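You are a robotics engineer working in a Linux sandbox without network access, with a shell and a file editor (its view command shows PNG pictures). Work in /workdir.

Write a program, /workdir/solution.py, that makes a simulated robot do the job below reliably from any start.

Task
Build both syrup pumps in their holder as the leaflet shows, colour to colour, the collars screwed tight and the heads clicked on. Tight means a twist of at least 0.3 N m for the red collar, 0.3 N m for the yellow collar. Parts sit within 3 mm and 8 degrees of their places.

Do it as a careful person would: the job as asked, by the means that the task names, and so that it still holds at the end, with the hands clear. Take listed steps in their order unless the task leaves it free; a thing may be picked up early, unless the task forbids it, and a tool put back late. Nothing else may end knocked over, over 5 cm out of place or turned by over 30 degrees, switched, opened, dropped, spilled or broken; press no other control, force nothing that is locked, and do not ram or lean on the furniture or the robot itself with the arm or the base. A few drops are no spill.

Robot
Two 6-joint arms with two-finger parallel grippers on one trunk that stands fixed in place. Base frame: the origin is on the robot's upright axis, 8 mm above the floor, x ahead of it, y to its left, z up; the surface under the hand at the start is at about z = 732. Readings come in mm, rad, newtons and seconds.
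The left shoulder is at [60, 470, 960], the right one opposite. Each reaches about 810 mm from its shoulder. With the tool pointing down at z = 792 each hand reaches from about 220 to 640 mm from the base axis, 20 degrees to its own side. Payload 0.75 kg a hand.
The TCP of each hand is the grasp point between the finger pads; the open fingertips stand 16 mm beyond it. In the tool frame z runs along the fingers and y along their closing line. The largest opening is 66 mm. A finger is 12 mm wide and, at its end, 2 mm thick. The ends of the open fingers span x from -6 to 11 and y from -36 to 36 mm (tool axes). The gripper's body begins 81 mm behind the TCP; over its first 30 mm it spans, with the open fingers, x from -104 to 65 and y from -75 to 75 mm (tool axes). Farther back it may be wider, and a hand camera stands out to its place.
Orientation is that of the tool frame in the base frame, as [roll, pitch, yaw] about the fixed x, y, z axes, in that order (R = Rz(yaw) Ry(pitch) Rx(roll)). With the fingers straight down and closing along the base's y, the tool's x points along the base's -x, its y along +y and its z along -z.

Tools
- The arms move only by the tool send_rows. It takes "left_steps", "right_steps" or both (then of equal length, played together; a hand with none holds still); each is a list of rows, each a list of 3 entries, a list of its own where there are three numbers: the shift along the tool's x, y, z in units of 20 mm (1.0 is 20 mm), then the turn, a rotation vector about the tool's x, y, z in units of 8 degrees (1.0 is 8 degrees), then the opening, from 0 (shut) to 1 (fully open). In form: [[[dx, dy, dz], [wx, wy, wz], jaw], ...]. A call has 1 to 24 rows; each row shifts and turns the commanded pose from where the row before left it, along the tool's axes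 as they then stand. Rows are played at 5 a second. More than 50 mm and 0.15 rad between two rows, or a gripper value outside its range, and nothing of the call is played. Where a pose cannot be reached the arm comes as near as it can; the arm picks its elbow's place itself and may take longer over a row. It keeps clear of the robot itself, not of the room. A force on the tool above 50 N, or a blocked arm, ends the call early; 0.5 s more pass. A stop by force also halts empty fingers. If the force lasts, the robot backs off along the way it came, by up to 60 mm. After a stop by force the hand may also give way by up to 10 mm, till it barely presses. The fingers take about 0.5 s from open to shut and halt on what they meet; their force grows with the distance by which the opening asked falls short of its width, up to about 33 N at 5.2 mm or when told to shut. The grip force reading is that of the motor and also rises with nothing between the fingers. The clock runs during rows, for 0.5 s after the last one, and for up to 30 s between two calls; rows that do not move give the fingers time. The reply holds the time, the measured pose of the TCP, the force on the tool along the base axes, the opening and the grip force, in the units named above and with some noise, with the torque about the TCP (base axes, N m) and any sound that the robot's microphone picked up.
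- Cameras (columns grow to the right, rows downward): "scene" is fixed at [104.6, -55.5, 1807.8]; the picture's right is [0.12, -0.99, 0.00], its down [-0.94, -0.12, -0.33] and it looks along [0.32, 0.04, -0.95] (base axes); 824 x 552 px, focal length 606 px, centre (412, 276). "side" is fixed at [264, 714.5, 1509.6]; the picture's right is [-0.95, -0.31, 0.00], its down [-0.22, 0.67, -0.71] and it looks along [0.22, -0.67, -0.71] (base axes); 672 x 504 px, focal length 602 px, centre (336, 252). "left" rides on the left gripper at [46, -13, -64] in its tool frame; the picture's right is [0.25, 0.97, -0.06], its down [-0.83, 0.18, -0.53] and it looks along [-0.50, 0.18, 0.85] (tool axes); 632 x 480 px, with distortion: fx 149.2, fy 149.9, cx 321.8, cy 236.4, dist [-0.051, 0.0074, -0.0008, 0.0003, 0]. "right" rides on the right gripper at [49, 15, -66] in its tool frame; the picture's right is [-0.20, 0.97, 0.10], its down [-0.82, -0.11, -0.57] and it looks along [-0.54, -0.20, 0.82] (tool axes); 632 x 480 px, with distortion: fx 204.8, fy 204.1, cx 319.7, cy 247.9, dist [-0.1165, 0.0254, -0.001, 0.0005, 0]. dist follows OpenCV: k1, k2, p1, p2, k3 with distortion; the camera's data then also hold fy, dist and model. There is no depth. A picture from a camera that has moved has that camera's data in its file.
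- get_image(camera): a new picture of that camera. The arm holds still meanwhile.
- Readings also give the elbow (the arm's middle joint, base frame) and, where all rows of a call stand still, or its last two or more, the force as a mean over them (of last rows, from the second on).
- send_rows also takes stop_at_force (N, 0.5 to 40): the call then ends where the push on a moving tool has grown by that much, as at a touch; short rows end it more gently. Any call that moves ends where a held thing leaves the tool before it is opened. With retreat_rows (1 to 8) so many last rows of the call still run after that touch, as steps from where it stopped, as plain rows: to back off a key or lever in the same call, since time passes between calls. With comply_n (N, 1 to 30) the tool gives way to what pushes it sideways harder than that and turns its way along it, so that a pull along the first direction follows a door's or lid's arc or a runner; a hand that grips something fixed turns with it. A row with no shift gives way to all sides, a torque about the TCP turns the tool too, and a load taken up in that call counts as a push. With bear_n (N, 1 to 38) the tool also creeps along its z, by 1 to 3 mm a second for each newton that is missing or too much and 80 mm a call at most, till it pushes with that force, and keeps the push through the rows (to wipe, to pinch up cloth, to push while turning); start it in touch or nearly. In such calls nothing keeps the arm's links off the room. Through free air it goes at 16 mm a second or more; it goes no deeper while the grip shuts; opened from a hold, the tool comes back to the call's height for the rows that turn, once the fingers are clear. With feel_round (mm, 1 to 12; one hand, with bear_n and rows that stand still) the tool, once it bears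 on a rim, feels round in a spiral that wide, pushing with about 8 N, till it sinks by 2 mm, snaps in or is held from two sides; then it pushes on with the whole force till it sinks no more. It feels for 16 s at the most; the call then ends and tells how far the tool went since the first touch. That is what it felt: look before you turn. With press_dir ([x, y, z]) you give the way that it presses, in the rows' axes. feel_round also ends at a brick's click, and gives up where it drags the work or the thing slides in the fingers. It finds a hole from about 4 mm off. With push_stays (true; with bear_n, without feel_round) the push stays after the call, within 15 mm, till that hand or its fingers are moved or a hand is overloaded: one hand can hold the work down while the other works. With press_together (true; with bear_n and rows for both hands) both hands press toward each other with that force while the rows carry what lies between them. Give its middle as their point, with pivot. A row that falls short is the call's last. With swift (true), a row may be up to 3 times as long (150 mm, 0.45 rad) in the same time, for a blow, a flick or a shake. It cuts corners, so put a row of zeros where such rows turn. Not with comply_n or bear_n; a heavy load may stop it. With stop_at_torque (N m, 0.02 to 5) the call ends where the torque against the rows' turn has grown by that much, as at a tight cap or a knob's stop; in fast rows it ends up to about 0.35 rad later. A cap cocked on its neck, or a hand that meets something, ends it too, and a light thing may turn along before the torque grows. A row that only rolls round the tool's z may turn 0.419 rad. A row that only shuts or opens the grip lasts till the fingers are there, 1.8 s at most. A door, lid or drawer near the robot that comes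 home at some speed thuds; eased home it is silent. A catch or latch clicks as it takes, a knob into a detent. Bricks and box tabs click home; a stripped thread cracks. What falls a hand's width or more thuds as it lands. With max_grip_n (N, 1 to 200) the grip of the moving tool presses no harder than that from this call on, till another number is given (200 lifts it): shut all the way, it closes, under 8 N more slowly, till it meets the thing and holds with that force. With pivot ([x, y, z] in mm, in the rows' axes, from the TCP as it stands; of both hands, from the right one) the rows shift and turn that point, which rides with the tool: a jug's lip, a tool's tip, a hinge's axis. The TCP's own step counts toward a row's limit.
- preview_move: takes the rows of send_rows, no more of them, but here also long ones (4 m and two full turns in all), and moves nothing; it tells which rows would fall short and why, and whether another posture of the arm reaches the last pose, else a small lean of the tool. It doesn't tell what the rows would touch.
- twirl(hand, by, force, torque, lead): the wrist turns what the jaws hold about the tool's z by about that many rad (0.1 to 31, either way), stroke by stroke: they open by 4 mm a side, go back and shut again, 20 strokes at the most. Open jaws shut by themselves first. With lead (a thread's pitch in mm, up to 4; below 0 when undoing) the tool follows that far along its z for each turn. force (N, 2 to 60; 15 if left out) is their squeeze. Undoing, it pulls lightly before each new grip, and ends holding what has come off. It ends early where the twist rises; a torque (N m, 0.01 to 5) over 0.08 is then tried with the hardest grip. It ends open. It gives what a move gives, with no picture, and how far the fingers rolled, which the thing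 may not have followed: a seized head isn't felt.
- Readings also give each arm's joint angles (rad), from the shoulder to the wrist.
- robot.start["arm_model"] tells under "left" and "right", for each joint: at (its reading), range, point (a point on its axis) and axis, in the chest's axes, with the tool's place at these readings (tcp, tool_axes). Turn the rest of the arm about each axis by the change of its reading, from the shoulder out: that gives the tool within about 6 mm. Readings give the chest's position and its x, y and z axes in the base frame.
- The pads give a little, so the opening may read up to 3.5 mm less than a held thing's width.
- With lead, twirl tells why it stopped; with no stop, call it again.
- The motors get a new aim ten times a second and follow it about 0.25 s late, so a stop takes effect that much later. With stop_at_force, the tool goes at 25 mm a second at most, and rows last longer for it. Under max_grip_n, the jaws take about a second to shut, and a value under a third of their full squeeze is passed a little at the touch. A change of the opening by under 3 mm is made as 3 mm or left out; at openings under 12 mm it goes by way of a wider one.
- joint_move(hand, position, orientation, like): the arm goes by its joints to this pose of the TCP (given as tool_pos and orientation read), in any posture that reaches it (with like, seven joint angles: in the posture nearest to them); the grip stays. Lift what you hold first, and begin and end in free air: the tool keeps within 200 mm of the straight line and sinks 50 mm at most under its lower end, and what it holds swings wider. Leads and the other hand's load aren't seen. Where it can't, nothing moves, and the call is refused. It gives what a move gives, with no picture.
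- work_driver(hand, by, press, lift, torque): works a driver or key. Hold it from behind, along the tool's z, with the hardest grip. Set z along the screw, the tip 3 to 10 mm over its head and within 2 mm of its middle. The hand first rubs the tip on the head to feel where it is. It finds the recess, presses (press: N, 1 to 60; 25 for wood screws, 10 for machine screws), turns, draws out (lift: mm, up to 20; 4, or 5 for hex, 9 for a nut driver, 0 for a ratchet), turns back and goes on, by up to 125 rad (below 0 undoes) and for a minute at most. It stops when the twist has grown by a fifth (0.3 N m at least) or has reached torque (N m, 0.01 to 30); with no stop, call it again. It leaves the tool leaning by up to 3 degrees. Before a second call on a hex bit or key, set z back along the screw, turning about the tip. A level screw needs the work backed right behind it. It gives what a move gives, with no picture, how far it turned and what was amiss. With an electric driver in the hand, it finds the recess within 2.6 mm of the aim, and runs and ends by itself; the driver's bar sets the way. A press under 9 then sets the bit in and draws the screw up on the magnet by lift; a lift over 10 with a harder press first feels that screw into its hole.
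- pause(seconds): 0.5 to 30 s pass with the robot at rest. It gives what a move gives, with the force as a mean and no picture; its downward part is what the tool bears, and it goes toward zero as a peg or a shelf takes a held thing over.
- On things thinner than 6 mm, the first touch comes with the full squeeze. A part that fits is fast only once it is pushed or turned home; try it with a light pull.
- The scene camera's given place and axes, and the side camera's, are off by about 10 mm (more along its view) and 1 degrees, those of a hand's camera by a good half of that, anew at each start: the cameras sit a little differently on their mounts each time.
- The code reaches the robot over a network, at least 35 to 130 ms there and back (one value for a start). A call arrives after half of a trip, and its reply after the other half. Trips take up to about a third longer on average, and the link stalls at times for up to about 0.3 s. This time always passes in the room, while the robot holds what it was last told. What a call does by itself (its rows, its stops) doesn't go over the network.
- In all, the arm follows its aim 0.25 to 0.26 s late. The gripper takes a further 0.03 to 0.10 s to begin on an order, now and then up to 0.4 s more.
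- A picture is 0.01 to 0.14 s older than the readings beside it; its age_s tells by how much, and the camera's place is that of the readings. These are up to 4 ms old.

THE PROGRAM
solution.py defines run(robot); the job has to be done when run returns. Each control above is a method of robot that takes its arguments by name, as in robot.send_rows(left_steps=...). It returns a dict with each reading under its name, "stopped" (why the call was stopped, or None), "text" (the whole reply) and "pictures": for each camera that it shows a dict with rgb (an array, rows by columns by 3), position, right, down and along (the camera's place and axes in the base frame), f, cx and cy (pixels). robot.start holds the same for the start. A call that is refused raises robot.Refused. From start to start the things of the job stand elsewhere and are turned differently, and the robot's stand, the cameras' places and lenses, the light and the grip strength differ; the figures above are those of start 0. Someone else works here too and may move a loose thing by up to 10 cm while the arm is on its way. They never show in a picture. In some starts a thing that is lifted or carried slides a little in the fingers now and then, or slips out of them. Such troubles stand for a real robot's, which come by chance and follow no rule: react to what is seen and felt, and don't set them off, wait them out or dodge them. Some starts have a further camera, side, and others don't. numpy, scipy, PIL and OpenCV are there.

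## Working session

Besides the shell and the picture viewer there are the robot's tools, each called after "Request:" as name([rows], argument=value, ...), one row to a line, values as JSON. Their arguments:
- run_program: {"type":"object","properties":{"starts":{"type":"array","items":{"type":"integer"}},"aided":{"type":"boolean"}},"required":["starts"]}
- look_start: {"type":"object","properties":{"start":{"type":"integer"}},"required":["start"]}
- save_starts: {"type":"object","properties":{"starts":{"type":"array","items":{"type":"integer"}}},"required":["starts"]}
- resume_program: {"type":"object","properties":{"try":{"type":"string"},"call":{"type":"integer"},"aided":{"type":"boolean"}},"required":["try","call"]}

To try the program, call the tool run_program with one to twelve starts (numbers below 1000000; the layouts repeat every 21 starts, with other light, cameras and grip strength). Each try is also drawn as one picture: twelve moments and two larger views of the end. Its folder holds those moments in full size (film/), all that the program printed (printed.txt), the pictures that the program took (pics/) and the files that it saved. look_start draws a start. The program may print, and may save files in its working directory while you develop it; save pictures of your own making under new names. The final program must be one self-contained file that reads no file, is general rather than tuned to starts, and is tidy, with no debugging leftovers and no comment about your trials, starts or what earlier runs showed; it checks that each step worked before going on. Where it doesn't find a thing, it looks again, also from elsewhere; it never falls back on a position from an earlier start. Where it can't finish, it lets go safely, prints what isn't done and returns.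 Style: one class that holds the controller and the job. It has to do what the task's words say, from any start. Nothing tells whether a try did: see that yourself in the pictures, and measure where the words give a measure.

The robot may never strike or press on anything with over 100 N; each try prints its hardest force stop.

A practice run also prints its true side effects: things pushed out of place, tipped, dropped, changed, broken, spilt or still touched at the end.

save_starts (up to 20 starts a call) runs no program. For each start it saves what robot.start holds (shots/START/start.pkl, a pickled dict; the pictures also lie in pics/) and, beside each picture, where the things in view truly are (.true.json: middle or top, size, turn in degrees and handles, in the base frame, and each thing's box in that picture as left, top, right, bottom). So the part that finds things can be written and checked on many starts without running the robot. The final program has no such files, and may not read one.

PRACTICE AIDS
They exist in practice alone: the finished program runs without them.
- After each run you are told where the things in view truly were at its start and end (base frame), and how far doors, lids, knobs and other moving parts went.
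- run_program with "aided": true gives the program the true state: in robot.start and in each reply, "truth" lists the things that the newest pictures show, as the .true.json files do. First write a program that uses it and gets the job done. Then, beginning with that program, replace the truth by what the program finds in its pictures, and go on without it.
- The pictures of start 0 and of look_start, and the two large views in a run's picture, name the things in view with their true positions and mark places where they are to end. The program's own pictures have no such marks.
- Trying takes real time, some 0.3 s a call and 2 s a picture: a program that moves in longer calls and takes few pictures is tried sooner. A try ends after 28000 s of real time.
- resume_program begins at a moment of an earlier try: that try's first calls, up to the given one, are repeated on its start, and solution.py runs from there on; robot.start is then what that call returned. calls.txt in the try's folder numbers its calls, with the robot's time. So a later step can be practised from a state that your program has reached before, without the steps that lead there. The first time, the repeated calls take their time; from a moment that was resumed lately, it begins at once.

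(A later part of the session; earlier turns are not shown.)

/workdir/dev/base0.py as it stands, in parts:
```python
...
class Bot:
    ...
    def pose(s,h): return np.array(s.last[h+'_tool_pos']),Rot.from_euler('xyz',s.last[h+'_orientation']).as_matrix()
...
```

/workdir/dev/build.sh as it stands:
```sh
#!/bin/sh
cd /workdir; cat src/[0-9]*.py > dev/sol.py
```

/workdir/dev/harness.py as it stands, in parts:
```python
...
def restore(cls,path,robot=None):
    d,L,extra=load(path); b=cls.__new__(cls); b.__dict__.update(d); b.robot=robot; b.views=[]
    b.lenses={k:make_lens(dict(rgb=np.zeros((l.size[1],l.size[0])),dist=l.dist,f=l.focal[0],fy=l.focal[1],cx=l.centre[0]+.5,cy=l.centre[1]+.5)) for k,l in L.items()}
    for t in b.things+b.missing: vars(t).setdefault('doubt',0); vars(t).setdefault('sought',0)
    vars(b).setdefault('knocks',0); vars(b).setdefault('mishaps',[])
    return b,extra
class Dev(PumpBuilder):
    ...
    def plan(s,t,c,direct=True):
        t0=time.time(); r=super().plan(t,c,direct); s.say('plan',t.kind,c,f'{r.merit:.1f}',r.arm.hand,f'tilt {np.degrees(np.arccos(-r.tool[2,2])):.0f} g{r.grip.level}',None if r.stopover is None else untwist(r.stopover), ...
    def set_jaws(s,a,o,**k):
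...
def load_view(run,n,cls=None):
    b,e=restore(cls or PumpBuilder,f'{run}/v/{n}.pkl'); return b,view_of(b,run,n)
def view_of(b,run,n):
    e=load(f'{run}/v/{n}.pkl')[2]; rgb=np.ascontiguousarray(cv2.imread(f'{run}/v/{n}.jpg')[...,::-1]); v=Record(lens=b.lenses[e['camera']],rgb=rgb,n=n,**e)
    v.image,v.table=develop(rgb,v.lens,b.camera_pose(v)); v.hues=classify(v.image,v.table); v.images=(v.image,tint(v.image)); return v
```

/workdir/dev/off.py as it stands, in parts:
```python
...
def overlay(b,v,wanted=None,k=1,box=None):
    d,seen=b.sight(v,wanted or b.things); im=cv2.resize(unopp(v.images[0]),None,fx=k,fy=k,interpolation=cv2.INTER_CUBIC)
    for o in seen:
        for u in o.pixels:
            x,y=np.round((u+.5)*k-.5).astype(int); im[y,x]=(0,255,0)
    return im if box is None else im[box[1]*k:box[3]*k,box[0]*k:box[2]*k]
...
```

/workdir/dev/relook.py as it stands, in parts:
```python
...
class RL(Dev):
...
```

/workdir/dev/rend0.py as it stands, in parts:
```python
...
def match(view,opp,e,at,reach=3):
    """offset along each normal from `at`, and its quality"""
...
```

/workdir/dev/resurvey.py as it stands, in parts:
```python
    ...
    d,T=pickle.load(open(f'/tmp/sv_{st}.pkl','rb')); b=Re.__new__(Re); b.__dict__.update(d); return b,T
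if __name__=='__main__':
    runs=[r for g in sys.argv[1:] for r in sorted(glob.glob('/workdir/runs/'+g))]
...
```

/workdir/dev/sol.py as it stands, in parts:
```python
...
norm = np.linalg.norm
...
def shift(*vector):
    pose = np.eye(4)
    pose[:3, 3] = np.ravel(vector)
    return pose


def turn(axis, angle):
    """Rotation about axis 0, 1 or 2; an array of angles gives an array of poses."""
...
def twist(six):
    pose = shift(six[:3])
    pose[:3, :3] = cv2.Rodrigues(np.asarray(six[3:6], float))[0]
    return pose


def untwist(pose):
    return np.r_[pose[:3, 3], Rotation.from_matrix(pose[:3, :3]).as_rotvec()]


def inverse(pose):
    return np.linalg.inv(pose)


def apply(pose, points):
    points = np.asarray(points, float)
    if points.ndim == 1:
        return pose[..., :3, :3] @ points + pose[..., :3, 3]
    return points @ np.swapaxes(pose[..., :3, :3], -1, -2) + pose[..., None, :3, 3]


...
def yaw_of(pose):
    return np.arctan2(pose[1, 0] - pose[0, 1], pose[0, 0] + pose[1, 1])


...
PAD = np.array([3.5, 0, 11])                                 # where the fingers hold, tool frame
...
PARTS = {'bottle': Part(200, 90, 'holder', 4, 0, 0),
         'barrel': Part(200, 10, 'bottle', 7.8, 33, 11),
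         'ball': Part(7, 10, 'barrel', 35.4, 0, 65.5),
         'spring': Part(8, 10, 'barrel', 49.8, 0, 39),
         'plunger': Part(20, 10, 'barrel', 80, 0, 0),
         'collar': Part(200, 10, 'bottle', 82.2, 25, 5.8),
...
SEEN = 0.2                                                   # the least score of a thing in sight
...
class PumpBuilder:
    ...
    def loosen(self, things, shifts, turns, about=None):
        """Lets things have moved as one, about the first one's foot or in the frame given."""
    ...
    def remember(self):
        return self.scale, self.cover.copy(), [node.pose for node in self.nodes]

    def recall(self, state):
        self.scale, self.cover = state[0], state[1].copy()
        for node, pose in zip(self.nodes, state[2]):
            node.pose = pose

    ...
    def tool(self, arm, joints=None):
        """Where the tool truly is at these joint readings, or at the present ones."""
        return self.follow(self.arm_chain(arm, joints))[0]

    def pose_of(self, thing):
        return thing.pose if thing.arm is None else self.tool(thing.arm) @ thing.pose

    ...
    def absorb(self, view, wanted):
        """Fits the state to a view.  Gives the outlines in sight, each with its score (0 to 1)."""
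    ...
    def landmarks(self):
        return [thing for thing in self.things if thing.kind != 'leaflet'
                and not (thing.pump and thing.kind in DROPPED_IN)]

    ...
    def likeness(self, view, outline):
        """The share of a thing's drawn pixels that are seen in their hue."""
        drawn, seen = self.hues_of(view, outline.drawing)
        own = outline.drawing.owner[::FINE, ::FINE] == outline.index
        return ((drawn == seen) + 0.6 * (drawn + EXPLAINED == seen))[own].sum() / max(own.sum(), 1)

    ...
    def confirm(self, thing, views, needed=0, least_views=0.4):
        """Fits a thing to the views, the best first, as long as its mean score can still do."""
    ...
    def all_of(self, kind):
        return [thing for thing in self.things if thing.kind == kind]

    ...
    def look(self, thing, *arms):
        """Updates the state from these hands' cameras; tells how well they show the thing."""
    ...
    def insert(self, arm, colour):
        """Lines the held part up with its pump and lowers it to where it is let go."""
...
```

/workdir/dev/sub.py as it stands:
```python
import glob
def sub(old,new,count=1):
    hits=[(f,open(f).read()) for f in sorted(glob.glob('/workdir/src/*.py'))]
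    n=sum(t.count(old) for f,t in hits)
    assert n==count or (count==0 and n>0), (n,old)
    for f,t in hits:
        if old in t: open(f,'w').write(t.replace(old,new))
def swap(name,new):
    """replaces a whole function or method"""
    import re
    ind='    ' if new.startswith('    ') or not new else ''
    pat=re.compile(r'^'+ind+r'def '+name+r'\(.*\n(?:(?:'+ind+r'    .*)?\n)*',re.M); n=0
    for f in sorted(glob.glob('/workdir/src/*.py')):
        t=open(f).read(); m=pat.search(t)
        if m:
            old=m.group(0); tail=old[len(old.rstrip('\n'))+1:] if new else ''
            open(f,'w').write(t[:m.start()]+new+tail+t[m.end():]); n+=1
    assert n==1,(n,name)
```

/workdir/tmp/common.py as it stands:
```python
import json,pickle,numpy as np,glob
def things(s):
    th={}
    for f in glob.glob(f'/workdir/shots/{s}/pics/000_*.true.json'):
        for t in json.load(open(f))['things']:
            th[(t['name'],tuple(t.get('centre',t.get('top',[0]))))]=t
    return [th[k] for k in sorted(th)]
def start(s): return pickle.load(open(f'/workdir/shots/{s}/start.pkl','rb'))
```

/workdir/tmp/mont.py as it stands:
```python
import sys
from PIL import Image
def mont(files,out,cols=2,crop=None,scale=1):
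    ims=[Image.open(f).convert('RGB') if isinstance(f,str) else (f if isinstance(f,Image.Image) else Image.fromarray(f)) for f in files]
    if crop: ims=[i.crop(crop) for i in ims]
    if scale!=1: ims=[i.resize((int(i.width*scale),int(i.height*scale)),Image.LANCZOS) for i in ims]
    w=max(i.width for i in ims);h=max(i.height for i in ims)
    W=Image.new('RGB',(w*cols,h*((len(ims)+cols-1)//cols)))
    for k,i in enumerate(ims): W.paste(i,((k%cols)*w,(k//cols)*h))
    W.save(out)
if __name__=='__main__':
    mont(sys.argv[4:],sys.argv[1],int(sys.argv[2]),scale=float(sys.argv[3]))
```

```bash
cd /workdir && export OPENBLAS_NUM_THREADS=1; cat > tmp/slides.py <<'E'
import sys; sys.path.insert(0,'/workdir/dev')
from relook import *
# list held looks with a score drop relative to the first held look
for run in sorted(glob.glob('/workdir/runs/03[012]*')+glob.glob('/workdir/runs/028*')):
    held=False; S=[]
    for l in open(run+'/log.txt'):
        if ' grip ' in l: held=True; S=[]
        m=re.match(r'\[(\d+) \d+s\]\s+look(\d) ([\d.]+) \[(.*?)\] (\w+) at .*moved ([\d.]+) ([\d.]+)',l)
        if m and held: S.append((int(m[1]),float(m[3]),m[5],float(m[6]),float(m[7]),float(m[4].split(',')[0])))
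        if ' lower ' in l and held:
            held=False
            if len(S)>2 and (S[0][1]-min(s[5] for s in S[1:])>.2 or max(s[3] for s in S[1:])>3 or max(s[4] for s in S[1:])>4.5): print(run[14:],S[0][2],[(s[0],s[5],s[1],s[3],s[4]) for s in S])
E
python tmp/slides.py
```

```text
028_start23 barrel [(171, 0.55, 0.55, 5.0, 3.3), (175, 0.65, 0.65, 4.1, 2.0), (179, 0.63, 0.63, 0.8, 0.6)]
028_start27 bottle [(82, 0.78, 0.78, 0.5, 0.5), (87, 0.54, 0.54, 0.5, 0.6), (91, 0.59, 0.59, 0.2, 0.8)]
028_start27 plunger [(351, 0.88, 0.88, 1.5, 1.7), (355, 0.84, 0.84, 0.4, 0.2), (359, 0.63, 0.63, 0.2, 0.2)]
028_start28 ball [(274, 0.92, 0.92, 1.2, 1.0), (278, 0.81, 0.81, 0.1, 0.1), (282, 0.54, 0.54, 0.1, 0.8)]
028_start28 plunger [(365, 0.8, 0.8, 0.6, 1.3), (369, 0.8, 0.8, 0.5, 0.2), (373, 0.54, 0.54, 0.5, 0.2)]
028_start28 plunger [(393, 0.78, 0.78, 1.1, 1.6), (398, 0.79, 0.79, 0.6, 0.5), (402, 0.53, 0.53, 0.7, 0.6)]
028_start28 head [(716, 0.81, 0.81, 0.3, 0.6), (721, 0.62, 0.62, 0.0, 0.7), (725, 0.6, 0.6, 0.2, 0.3)]
028_start28 head [(769, 0.65, 0.65, 0.8, 1.2), (775, 0.46, 0.46, 0.1, 1.5), (779, 0.42, 0.42, 0.1, 0.4)]
028_start36 head [(58, 0.47, 0.47, 1.2, 1.0), (64, 0.89, 0.89, 0.5, 6.2), (67, 0.92, 0.92, 0.1, 0.3)]
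028_start36 plunger [(403, 0.82, 0.82, 0.7, 1.4), (407, 0.77, 0.77, 0.7, 0.4), (411, 0.6, 0.6, 0.6, 1.0)]
030_start25 ball [(208, 0.64, 0.64, 0.2, 0.1), (213, 0.58, 0.58, 0.2, 0.5), (217, 0.39, 0.39, 0.3, 0.3)]
030_start30 ball [(224, 0.87, 0.87, 0.9, 1.0), (229, 0.69, 0.69, 0.3, 0.7), (233, 0.48, 0.48, 0.3, 0.3)]
030_start31 ball [(240, 0.88, 0.88, 1.0, 0.9), (244, 0.8, 0.8, 0.2, 0.2), (248, 0.57, 0.57, 0.1, 0.1)]
030_start31 collar [(599, 0.74, 0.74, 1.1, 0.8), (603, 0.54, 0.54, 0.1, 0.2), (607, 0.44, 0.44, 0.2, 0.3)]
030_start31 head [(800, 0.67, 0.67, 1.1, 3.3), (805, 0.45, 0.45, 0.8, 1.8), (809, 0.42, 0.42, 0.2, 0.1)]
030_start35 barrel [(182, 0.82, 0.82, 0.6, 0.4), (186, 0.68, 0.68, 0.6, 0.6), (190, 0.61, 0.61, 0.3, 0.3)]
030_start35 head [(816, 0.91, 0.91, 0.2, 1.1), (822, 0.47, 0.47, 0.3, 0.4), (826, 0.49, 0.49, 0.1, 0.2)]
031_start26 barrel [(148, 0.73, 0.73, 0.3, 0.3), (152, 0.49, 0.49, 0.2, 0.1), (156, 0.62, 0.62, 0.2, 0.2)]
031_start33 barrel [(153, 0.83, 0.83, 1.6, 0.9), (157, 0.4, 0.4, 0.1, 0.4), (161, 0.57, 0.57, 0.1, 0.4)]
031_start33 spring [(302, 0.86, 0.86, 0.7, 1.1), (307, 0.57, 0.57, 0.5, 1.5), (311, 0.44, 0.44, 0.2, 0.3)]
031_start33 collar [(433, 0.76, 0.76, 1.3, 1.4), (438, 0.7, 0.7, 0.1, 0.4), (442, 0.49, 0.49, 0.1, 0.3)]
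031_start33 collar [(577, 0.72, 0.72, 1.1, 1.0), (581, 0.41, 0.41, 0.2, 0.4), (585, 0.39, 0.39, 0.2, 0.2)]
031_start37 spring [(72, 0.61, 0.61, 0.8, 5.0), (77, 0.46, 0.46, 1.1, 1.4), (80, 0.3, 0.3, 0.7, 0.9)]
031_start37 bottle [(128, 0.75, 0.75, 1.1, 0.1), (132, 0.52, 0.52, 0.1, 0.5), (136, 0.52, 0.52, 0.1, 0.1)]
031_start37 plunger [(420, 0.85, 0.85, 0.6, 0.7), (424, 0.81, 0.81, 0.6, 0.5), (428, 0.64, 0.64, 0.3, 0.6)]
031_start37 collar [(592, 0.71, 0.71, 1.2, 0.3), (597, 0.46, 0.46, 0.1, 0.5), (601, 0.52, 0.52, 0.2, 0.6)]
031_start38 plunger [(322, 0.84, 0.84, 0.9, 1.4), (326, 0.76, 0.76, 0.4, 0.7), (330, 0.62, 0.62, 0.5, 0.6)]
031_start38 collar [(509, 0.82, 0.82, 2.9, 1.0), (514, 0.52, 0.52, 0.3, 0.4), (518, 0.58, 0.58, 0.2, 0.4)]
031_start38 head [(704, 0.78, 0.78, 1.0, 0.4), (708, 0.45, 0.45, 0.2, 0.2), (712, 0.48, 0.48, 0.1, 0.3)]
032_start21 plunger [(122, 0.91, 0.91, 1.6, 2.2), (126, 0.68, 0.68, 1.2, 1.7), (129, 0.74, 0.74, 0.3, 0.7)]
032_start21 barrel [(247, 0.63, 0.63, 0.5, 1.2), (251, 0.31, 0.31, 0.8, 0.6), (255, 0.31, 0.51, 0.7, 0.6)]
032_start21 plunger [(411, 0.88, 0.88, 1.8, 2.7), (415, 0.78, 0.78, 0.8, 0.2), (419, 0.58, 0.58, 0.8, 1.4)]
032_start21 plunger [(441, 0.84, 0.84, 0.5, 1.1), (446, 0.76, 0.76, 0.5, 0.3), (450, 0.63, 0.63, 1.1, 1.5)]
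032_start29 spring [(49, 0.73, 0.73, 1.1, 1.1), (55, 0.33, 0.33, 0.3, 0.6), (58, 0.39, 0.39, 0.2, 0.6)]
032_start29 head [(834, 0.88, 0.88, 0.5, 0.6), (840, 0.64, 0.64, 0.2, 0.6), (844, 0.67, 0.67, 0.0, 0.2)]
032_start32 ball [(184, 0.88, 0.88, 0.5, 0.5), (189, 0.69, 0.69, 0.2, 0.0), (193, 0.53, 0.53, 0.1, 0.0)]
032_start39 barrel [(185, 0.62, 0.62, 1.4, 1.0), (190, 0.35, 0.35, 0.8, 0.4), (194, 0.46, 0.46, 0.6, 0.5)]
032_start39 plunger [(371, 0.86, 0.86, 1.3, 0.5), (375, 0.84, 0.84, 1.1, 0.3), (379, 0.65, 0.65, 0.5, 0.4)]
032_start40 barrel [(142, 0.73, 0.73, 0.6, 0.9), (146, 0.36, 0.36, 0.4, 0.2), (150, 0.33, 0.59, 0.7, 0.7)]
032_start40 plunger [(335, 0.87, 0.87, 2.4, 1.8), (339, 0.77, 0.77, 0.4, 0.3), (343, 0.62, 0.62, 0.2, 0.4)]
032_start40 collar [(507, 0.84, 0.84, 0.3, 1.0), (511, 0.58, 0.58, 0.0, 0.4), (515, 0.73, 0.73, 0.0, 0.1)]
032_start40 head [(704, 0.64, 0.64, 0.8, 1.5), (709, 0.3, 0.3, 0.1, 0.6), (713, 0.34, 0.34, 0.1, 0.2)]
032_start41 bottle [(79, 0.75, 0.75, 0.7, 0.3), (83, 0.43, 0.43, 1.2, 0.9), (87, 0.47, 0.47, 0.9, 0.7)]
```

```bash
cd /workdir && export OPENBLAS_NUM_THREADS=1; cat > tmp/sl2.py <<'E'
import sys; sys.path.insert(0,'/workdir/dev')
from relook import *
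def prep(run,n,k=2):
    run=glob.glob('/workdir/runs/'+run.replace('_','*start'))[0]
    b,_=restore(RL,f'{run}/v/{n}.pkl'); b.run=run; b.reply={'time_s':0}
    V=[view_of(b,run,m) for m in range(n-k+1,n+1)]; t=next(t for t in b.things if t.arm)
    for v in V: b.absorb(v,[o for o in b.landmarks() if o is not t])
    return b,t,V
if __name__=='__main__':
  for a in sys.argv[1:]:
    run,n=a.split(':'); b,t,V=prep(run,int(n)); start=b.remember(); P0=t.pose
    print(a,t.kind,'gravity in tool',-b.tool(t.arm)[2,:3])
    for name,sh,tu in (('old4',(4,1.2,4),(.032,.16,.032)),('wide',(4,1.2,4),(.08,.16,.08))):
        P=P0; out=[]; t0=time.time()
        for it in range(4):
            b.recall(start); t.pose=P
            b.loosen([t],0,(0,0,.2*(PARTS[t.kind].period>10)),b.pose_of(t)); b.loosen([t],sh,tu,b.tool(t.arm)@shift(PAD))
            s=b.confirm(t,V); P=t.pose; d=untwist(shift(-PAD)@P@inverse(P0)@shift(PAD)); out.append(f'{s:.2f}')
        print('  ',name,*out,d[:3].round(1),np.degrees(d[3:]).round(1),f'{time.time()-t0:.1f}s')
E
python tmp/sl2.py 032_41:83 032_39:110 032_39:190 032_40:146 032_40:709 032_21:251 031_33:581 031_33:157 031_37:132 028_27:87 030_35:822 031_38:708 032_29:55
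```

```text
032_41:83 bottle gravity in tool [ 0.41 -0.    0.91]
   old4 0.33 0.32 0.33 0.30 [-1.2  0.4  2.8] [-2.  -0.  -4.5] 0.3s
   wide 0.32 0.33 0.47 0.51 [-0.  -0.9  2.4] [-0.3  0.6 -3.3] 0.4s
032_39:110 bottle gravity in tool [ 0.64 -0.01  0.77]
   old4 0.60 0.59 0.61 0.62 [-0.1 -0.8 -0. ] [ 0.8  1.5 -1. ] 0.7s
   wide 0.61 0.61 0.61 0.64 [-0.  -0.7  0.1] [ 1.   1.5 -1. ] 0.7s
032_39:190 barrel gravity in tool [-0.56  0.02  0.82]
   old4 0.38 0.35 0.34 0.33 [-6.6 -3.2 10.1] [-2.6 -2.1 -2. ] 0.3s
   wide 0.36 0.37 0.39 0.36 [-0.5  0.4 -0.6] [-3.  -0.1  1.5] 0.3s
032_40:146 barrel gravity in tool [0.33 0.   0.94]
   old4 0.37 0.36 0.36 0.37 [ 1.2  0.5 -2.2] [-0.2 -0.5 -1.3] 0.3s
   wide 0.38 0.37 0.37 0.38 [ 1.1  0.5 -2. ] [ 0.3 -0.6  0. ] 0.3s
032_40:709 head gravity in tool [0.6  0.02 0.8 ]
   old4 0.28 0.30 0.30 0.30 [-0.2  0.   0.3] [-0.4 -0.3 -0.9] 0.2s
   wide 0.28 0.31 0.30 0.30 [-0.2 -0.1  0.4] [ 0.1 -0.1 -0.8] 0.2s
032_21:251 barrel gravity in tool [0.34 0.   0.94]
   old4 0.35 0.30 0.34 0.33 [ 1.6  0.8 -3.2] [ 1.2 -1.   2. ] 0.3s
   wide 0.36 0.34 0.35 0.33 [ 1.7  0.8 -3.3] [ 1.7 -1.3  3.9] 0.3s
031_33:581 collar gravity in tool [0.49 0.01 0.87]
   old4 0.39 0.35 0.34 0.35 [-0.4 -0.1  1. ] [ 0.2  1.2 -0.2] 0.2s
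   wide 0.39 0.37 0.38 0.37 [-0.4 -0.1  1. ] [-0.5  1.3 -0.5] 0.2s
031_33:157 barrel gravity in tool [0.56 0.   0.83]
   old4 0.60 0.41 0.39 0.40 [ 0.6  0.2 -0.9] [ 0.2 -0.7  0.6] 0.2s
   wide 0.60 0.61 0.59 0.41 [ 0.7  0.2 -0.9] [ 0.5 -0.   1. ] 0.2s
031_37:132 bottle gravity in tool [ 0.42 -0.    0.91]
   old4 0.53 0.55 0.53 0.55 [-0.4 -0.1  0.3] [-0.3  0.4 -0.9] 0.5s
   wide 0.52 0.56 0.53 0.57 [-0.5 -0.2  0.4] [-0.4  0.3 -1.2] 0.5s
028_27:87 bottle gravity in tool [ 0.35 -0.    0.94]
   old4 0.55 0.59 0.58 0.59 [ 0.5  0.2 -0.8] [-0.2  0.1 -0.9] 0.4s
   wide 0.59 0.59 0.58 0.58 [ 0.5  0.1 -0.8] [-0.1  0.1 -0.6] 0.4s
030_35:822 head gravity in tool [-0.35 -0.01  0.94]
   old4 0.47 0.57 0.57 0.55 [-0.6  1.2 -0.3] [0.6 1.3 1.5] 0.3s
   wide 0.47 0.57 0.55 0.57 [-0.8  1.1 -0.3] [1.  1.4 1.8] 0.3s
031_38:708 head gravity in tool [ 0.5  -0.    0.87]
   old4 0.41 0.38 0.42 0.39 [-0.7 -0.4  1.2] [ 1.3 -0.5  0.3] 0.2s
   wide 0.41 0.40 0.42 0.38 [-0.8 -0.5  1.4] [ 2.1 -1.4  0.8] 0.2s
032_29:55 spring gravity in tool [ 0.71 -0.01  0.71]
   old4 0.32 0.32 0.33 0.32 [-0.5 -0.4  0.4] [1.2 1.1 2.8] 0.1s
   wide 0.32 0.31 0.32 0.32 [-0.4 -0.3  0.2] [1.6 0.7 2.7] 0.1s
```

```bash
cd /workdir && export OPENBLAS_NUM_THREADS=1; python - <<'E'
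import re
s=open('dev/off.py').read()
s=s.replace("im[y,x]=(0,255,0)","im[y:y+1+(k>1),x:x+1+(k>1)]=(0,255,0)")
open('dev/off.py','w').write(s)
E
python dev/show.py 110 032_41:bottle:79,83p 032_39:barrel:190p 032_40:barrel:146p 032_40:head:709p 032_21:barrel:251p 031_33:collar:581p 031_38:head:708p
```

```text
79 right bott0.80/0.94/1729
```

View /workdir/tmp/a.png

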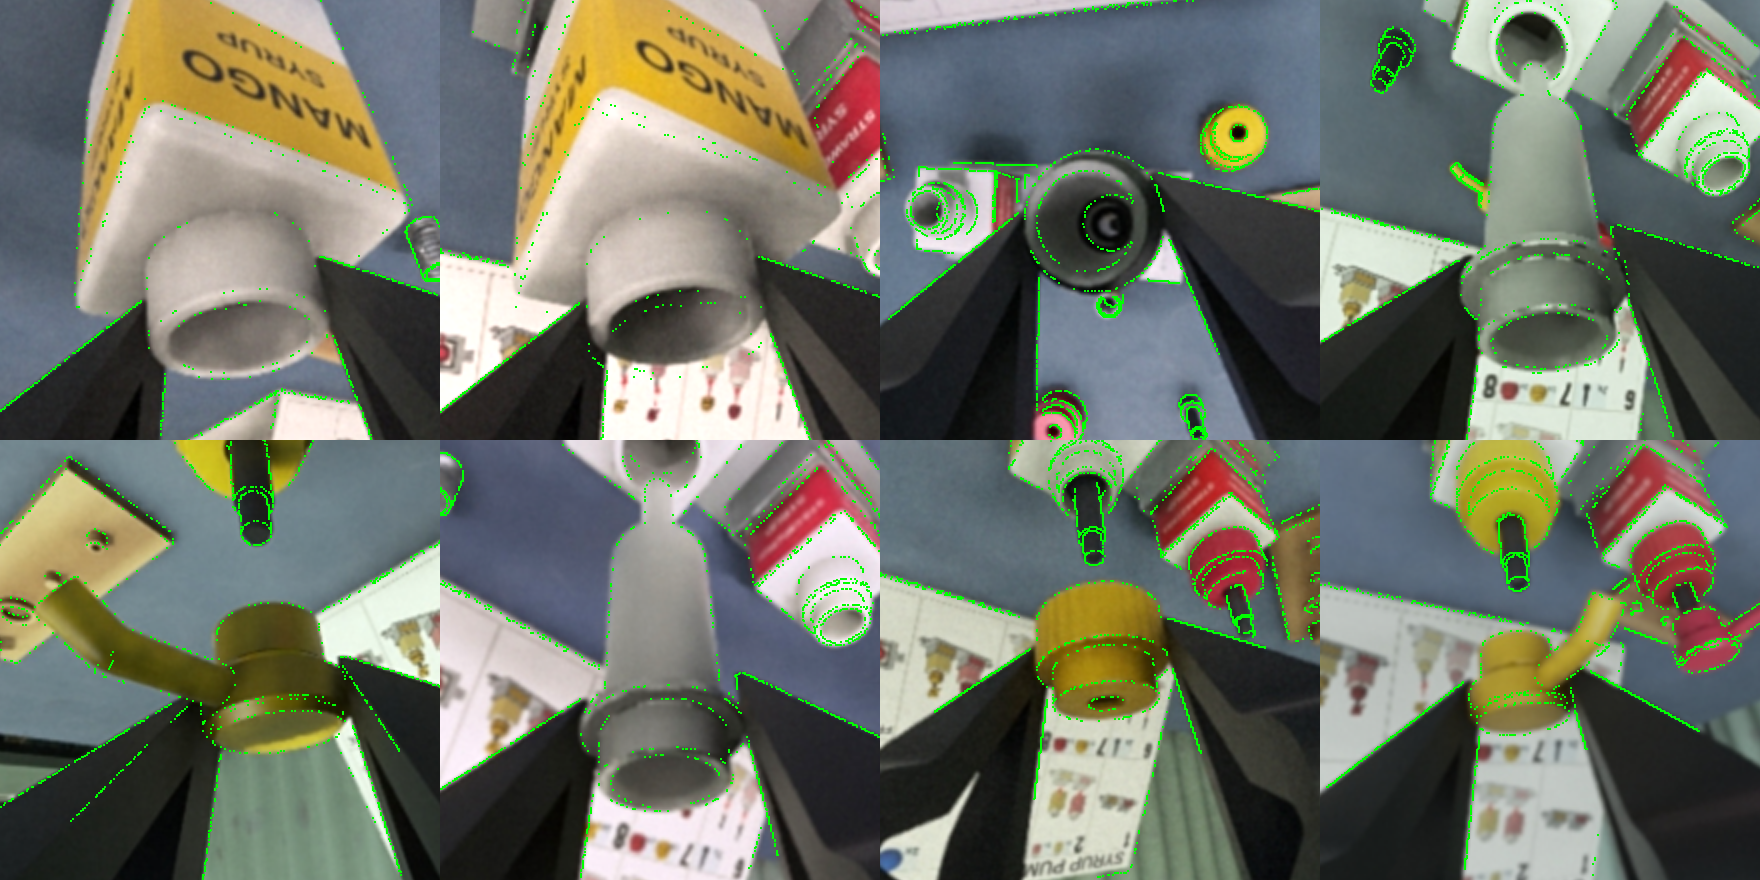

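```bash
cd /workdir && export OPENBLAS_NUM_THREADS=1; cat > dev/slidesim.py <<'E'
"""displaces held things' estimates as a slide would and sees whether look() recovers"""
import sys; sys.path.insert(0,'/workdir/dev')
from relook import *
def cases():
    out=[]
    for run in sorted(glob.glob('/workdir/runs/03[12]*')):
        held=0
        for l in open(run+'/log.txt'):
            if ' grip ' in l: held=1
            if ' lower ' in l or 'stroke' in l: held=0
            m=re.match(r'\[(\d+) \d+s\]\s+look2 ([\d.]+) \[(.*?)\] (\w+) at ',l)
            if m and held: out.append((run,int(m[1]),m[4])); held=0
    return out
class C(RL):
    def snap(s,cam): return s.q.pop(0)
def job(c):
    run,n,kind=c; b,_=restore(C,f'{run}/v/{n}.pkl'); b.reply={'time_s':0}
    V=[view_of(b,run,m) for m in (n-1,n)]; t=next(t for t in b.things if t.arm); A=list(b.arms.values()); s0=b.remember()
    def go(D):
        b.recall(s0); t.pose=D@t.pose; b.q=list(V); t0=time.process_time(); s=b.look(t,*A); return s,b.pose_of(t),time.process_time()-t0
    s,ref,cpu=go(np.eye(4)); b.recall(s0); lead=PARTS[kind].lead*Z; rng=np.random.default_rng(n); R=[]
    drift=norm(apply(ref,lead)-apply(b.pose_of(t),lead))
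    for size in (1,2):
        b.recall(s0); g=-b.tool(t.arm)[2,:3]*(1,0,1)
        own=t.pose@turn(2,-np.radians(rng.choice([-1,1])*rng.uniform(1,4)*size))@inverse(t.pose)
        D=shift(PAD-size*(g*rng.uniform(1.5,4)+rng.normal(0,1,3)*(1,0,1)))@turn(1,np.radians(size*rng.uniform(-7,7)))@shift(-PAD)@own
        s1,P,_=go(D); d=untwist(inverse(ref)@P); e=apply(P,lead)-apply(ref,lead)
        R.append((s1-s,norm(e[:2]),abs(e[2]),np.degrees(norm(d[3:5+(PARTS[kind].period>10)]))))
    return kind,R,cpu,s,drift
if __name__=='__main__':
    K=cases()[::int(sys.argv[1])]
    with Pool(2) as p: R=p.map(job,K)
    for kind in ORDER:
        E=np.array([r[1] for r in R if r[0]==kind]); bad=(E[...,1]>1.2)|(E[...,2]>1.5)|((E[...,3]>2.5)&(kind!='ball'))
        print(f'{kind:8}',len(E),'bad',bad.sum(0),'xy p50',np.median(E[...,1],0).round(1),'max',E[...,1].max(0).round(1),'z max',E[...,2].max(0).round(1),'deg p50',np.median(E[...,3],0).round(1),'max',E[...,3].max(0).round(0),'score',np.mean([r[3] for r in R if r[0]==kind]).round(2),'drift max',max(r[4] for r in R if r[0]==kind).round(1))
    print('cpu per look',np.mean([r[2] for r in R]).round(2))
E
time python dev/slidesim.py 2
```

```text
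bottle   11 bad [1 4] xy p50 [0.5 0.6] max [ 1.8 18. ] z max [1.2 8.9] deg p50 [0.6 0.7] max [ 3. 14.] score 0.64 drift max 1.1
barrel   11 bad [3 8] xy p50 [0.4 0.4] max [ 2.1 13.7] z max [ 1.9 11.3] deg p50 [0.7 1. ] max [ 4. 12.] score 0.56 drift max 1.1
ball     10 bad [5 4] xy p50 [0.9 0.8] max [2.2 2.7] z max [2.2 1.9] deg p50 [2.4 6.5] max [ 7. 10.] score 0.77 drift max 0.6
spring   10 bad [7 8] xy p50 [0.7 1. ] max [2. 7.] z max [5.8 8.3] deg p50 [2.9 6.5] max [ 5. 13.] score 0.6 drift max 1.1
plunger  10 bad [4 3] xy p50 [0.5 0.5] max [2.1 5.3] z max [2.1 4.4] deg p50 [1.2 2. ] max [5. 9.] score 0.78 drift max 1.2
collar   12 bad [1 2] xy p50 [0.3 0.3] max [2.1 4.3] z max [2.2 2.2] deg p50 [0.9 0.9] max [ 5. 12.] score 0.69 drift max 1.4
head     11 bad [4 9] xy p50 [0.5 1. ] max [1.7 2.9] z max [2.  2.4] deg p50 [1.1 6. ] max [ 5. 12.] score 0.65 drift max 1.1
cpu per look 0.3
real	0m58.020s
user	1m49.225s
sys	0m1.102s
```

```bash
cd /workdir && export OPENBLAS_NUM_THREADS=1; cp -r src tmp/src_032; python - <<'E'
import sys; sys.path.insert(0,'/workdir/dev')
from sub import sub, swap
swap('look','''    def look(self, thing, *arms):
        """Updates the state from these hands' cameras; tells how well they show the thing.

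        The thing is given more and more slack, but a looser fit has to be clearly the better one.
        """
        views = [self.snap(arm.hand) for arm in arms]
        for view in views:
            for outline in self.absorb(view, [one for one in self.landmarks() if one is not thing]):
                if outline.length > 30:
                    gone = outline.score < SEEN and self.likeness(view, outline) < 0.25
                    outline.thing.doubt = outline.thing.doubt + 1 if gone else 0
        start, poses, fits = self.remember(), [thing.pose], []

        def fit(pose, slack):
            self.recall(start)
            thing.pose = pose
            self.slacken(thing, slack)
            score = self.confirm(thing, views)
            fits.append(Record(score=score, pose=thing.pose, state=self.remember(),
                               rank=max(score, SEEN) - LOOSE * np.sqrt(slack)))
            return score > 0.65 and norm((thing.pose - pose)[:3] * (20, 20, 20, 1)) < 1 + slack

        if not any(fit(poses[0], slack) for slack in (0.4, 1.5, 4)) and thing.arm:
            for slide in SLIDES:
                fit(slide @ poses[0], 3)
            for _ in range(2):
                fit(max(fits, key=lambda one: one.score).pose, 3)
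        best = max(fits, key=lambda one: one.rank)
        self.recall(best.state)
        return best.score

    def slacken(self, thing, slack):
        """Lets a thing have moved by about slack, in the ways that are open to it."""
        self.loosen([thing], 0, (0, 0, 0.05 * slack * (PARTS[thing.kind].period > 10)),
                    self.pose_of(thing))
        if thing.arm:
            self.loosen([thing], slack * np.array([1, 0.3, 1]),
                        slack * np.array([0.008, 0.04, 0.008]), self.tool(thing.arm) @ shift(PAD))
        elif abs(thing.pose[2, 2]) < 0.9:
            self.loosen([thing], slack * np.array([1, 1, 0.5]), 0.02 * slack)
        else:
            self.loosen([thing], slack * np.array([1, 1, 1 if thing.pump else 0.1]),
                        slack * np.array([0.005, 0.005, 0.02]))
''')
sub("HOVER, JAW_ROOM = 55, 12\n","""LOOSE = 0.08
SLIDES = [shift(PAD + depth * Z) @ turn(1, angle) @ shift(-PAD)
          for depth in (3, 7) for angle in (-0.17, 0, 0.17)]
HOVER, JAW_ROOM = 55, 12
""")
E
sh dev/build.sh; time python dev/slidesim.py 2
```

```text
bottle   11 bad [2 4] xy p50 [0.5 0.4] max [2.9 3.1] z max [1.2 1.7] deg p50 [0.6 0.4] max [2. 2.] score 0.64 drift max 1.1
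barrel   11 bad [3 0] xy p50 [0.6 0.2] max [2.1 1.1] z max [1.9 0.8] deg p50 [0.5 0.4] max [4. 1.] score 0.58 drift max 1.1
ball     10 bad [4 5] xy p50 [0.6 1.2] max [2.2 2.7] z max [2.  1.9] deg p50 [2.4 6.2] max [ 7. 10.] score 0.77 drift max 0.6
spring   10 bad [6 5] xy p50 [0.4 0.4] max [1.3 7. ] z max [6.7 8.3] deg p50 [2.6 2.7] max [ 4. 13.] score 0.61 drift max 1.1
plunger  10 bad [4 1] xy p50 [0.5 0.2] max [1.9 0.9] z max [1.9 1.1] deg p50 [1.2 0.9] max [5. 3.] score 0.78 drift max 1.2
collar   12 bad [1 1] xy p50 [0.3 0.2] max [2.1 0.8] z max [2.2 0.9] deg p50 [0.7 0.5] max [5. 3.] score 0.69 drift max 1.4
head     11 bad [1 2] xy p50 [0.4 0.2] max [0.7 1.7] z max [1.3 0.7] deg p50 [1.1 0.7] max [5. 3.] score 0.65 drift max 1.1
cpu per look 0.52
real	1m44.453s
user	3m21.015s
sys	0m0.942s
```

```bash
cd /workdir && export OPENBLAS_NUM_THREADS=1; cat > tmp/sl3.py <<'E'
import sys; sys.path.insert(0,'/workdir/dev')
from slidesim import *
run='/workdir/runs/032_start41'; b,_=restore(C,f'{run}/v/83.pkl'); b.reply={'time_s':0}; t=next(t for t in b.things if t.arm); ims=[]
for n in (83,87):
    V=[view_of(b,run,m) for m in (n-1,n)]
    for h,a in b.arms.items(): a.joints=V[1].joints[h]
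    b.q=list(V); s=b.look(t,*b.arms.values()); P=b.pose_of(t); print(n,s,np.round(b.tries,2),P[:3,3],np.degrees(yaw_of(P)),np.degrees(yaw_of(b.all_of('holder')[0].pose)))
    ims.append(overlay(b,V[1],b.things,3,(180,0,520,280)))
mont(ims,'/workdir/tmp/a.png',2)
E
python tmp/sl3.py
```

```text
83 0.4444511997696133 [0.44 0.46 0.33 0.21 0.47 0.48 0.46 0.49 0.17 0.5  0.47] [538.82 -13.91  59.72] 3.423764825004335 2.782118336439202
87 0.45857598580446984 [0.46 0.47 0.44 0.3  0.3  0.14 0.33 0.3  0.2  0.49 0.47] [540.13 -16.23  38.52] 1.5747575064193704 2.7920963353231887
```

View /workdir/tmp/a.png

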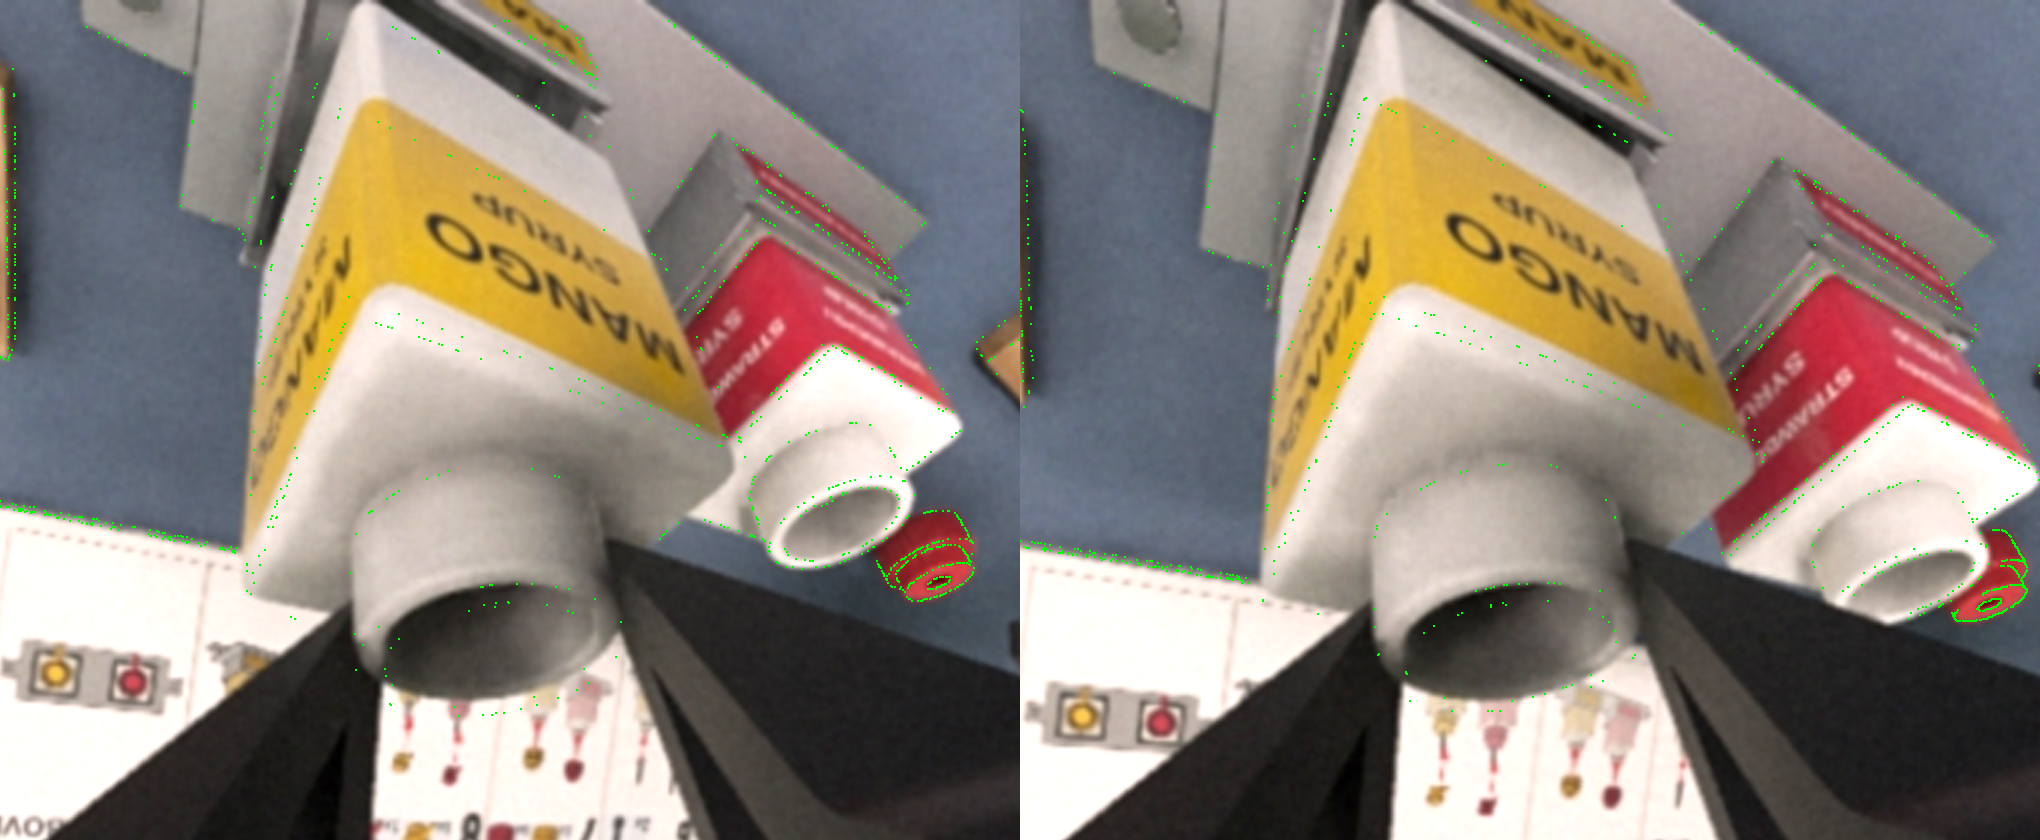

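```bash
cd /workdir && export OPENBLAS_NUM_THREADS=1; cat > tmp/sl4.py <<'E'
import sys; sys.path[:0]=['/workdir/dev','/workdir/tmp']
from sl2 import *
b,t,V=prep('032_41',83); start=b.remember(); P0=t.pose; ims=[]; rng=np.random.default_rng(0); R=[]
for k in range(14):
    P=shift(PAD)@twist(np.r_[rng.normal((1,0,3),2),rng.normal(0,.04,3)])@shift(-PAD)@P0; out=[]
    for it in range(3):
        b.recall(start); t.pose=P; b.loosen([t],4,.1,b.tool(t.arm)@shift(PAD)); s=b.confirm(t,V[1:]); P=t.pose; out.append(f'{s:.2f}')
    d=untwist(shift(-PAD)@P@inverse(P0)@shift(PAD)); print(*out,d[:3].round(1),np.degrees(d[3:]).round(1),b.pose_of(t)[:3,3].round(1),np.degrees(yaw_of(b.pose_of(t))).round(1),np.degrees(b.pose_of(t)[:2,2]).round(1)); R.append((s,b.remember()))
b.recall(max(R,key=lambda r:r[0])[1])
mont([overlay(b,v,b.things,3,(180,0,520,280)) for v in V],'/workdir/tmp/a.png',2)
E
python tmp/sl4.py
```

```text
0.43 0.47 0.45 [1.4 0.3 1.3] [ 2.  -1.7  3.4] [540.8 -12.6  59. ] -1.1 [-1.3 -0.7]
0.36 0.43 0.43 [1.1 0.1 1.7] [ 2.2 -2.4  3.4] [542.4 -11.8  58.8] -1.1 [-2. -1.]
0.43 0.47 0.41 [1.7 0.5 0.7] [ 2.3 -1.8  4. ] [540.5 -12.7  59.5] -1.7 [-1.4 -0.7]
0.43 0.47 0.49 [1.4 0.2 1.1] [ 2.4 -1.9  3.4] [541.5 -12.9  59.3] -1.2 [-1.7 -0.5]
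0.46 0.51 0.47 [2.1 0.8 0.1] [ 2.  -1.6  4. ] [539.3 -12.8  59.8] -1.6 [-1.1 -0.8]
0.45 0.46 0.49 [1.2 0.3 1.5] [ 2.7 -2.1  3.4] [542.2 -12.7  59. ] -1.3 [-2.  -0.5]
0.43 0.43 0.44 [1.2 0.2 1.5] [ 2.8 -2.5  3. ] [543.  -12.5  59. ] -1.0 [-2.5 -0.6]
0.34 0.34 0.33 [2.2 1.1 2.5] [-1.6  3.1  3.8] [530.3 -13.1  57.9] 0.1 [ 4.6 -0.1]
0.48 0.45 0.44 [1.6 0.4 0.8] [ 1.8 -0.9  3.8] [539.2 -13.1  59.4] -1.3 [-0.5 -0.5]
0.43 0.45 0.46 [1.3 0.3 1.3] [ 2.2 -2.2  3.1] [541.8 -12.3  59.1] -0.9 [-1.9 -0.8]
0.45 0.46 0.42 [ 0.7 -0.2  4.4] [1.4 0.1 3.4] [539.6 -12.8  56.5] -0.8 [0.4 0.1]
0.43 0.46 0.48 [1.7 0.6 0.9] [ 2.2 -2.   3.8] [540.8 -12.2  59.3] -1.5 [-1.6 -0.9]
0.32 0.47 0.47 [1.6 0.4 0.7] [ 2.  -1.9  3.7] [540.6 -12.5  59.5] -1.4 [-1.4 -0.9]
0.47 0.45 0.45 [1.3 0.3 1.3] [ 2.4 -2.5  2.8] [542.6 -12.4  59.2] -0.7 [-2.4 -0.8]
```

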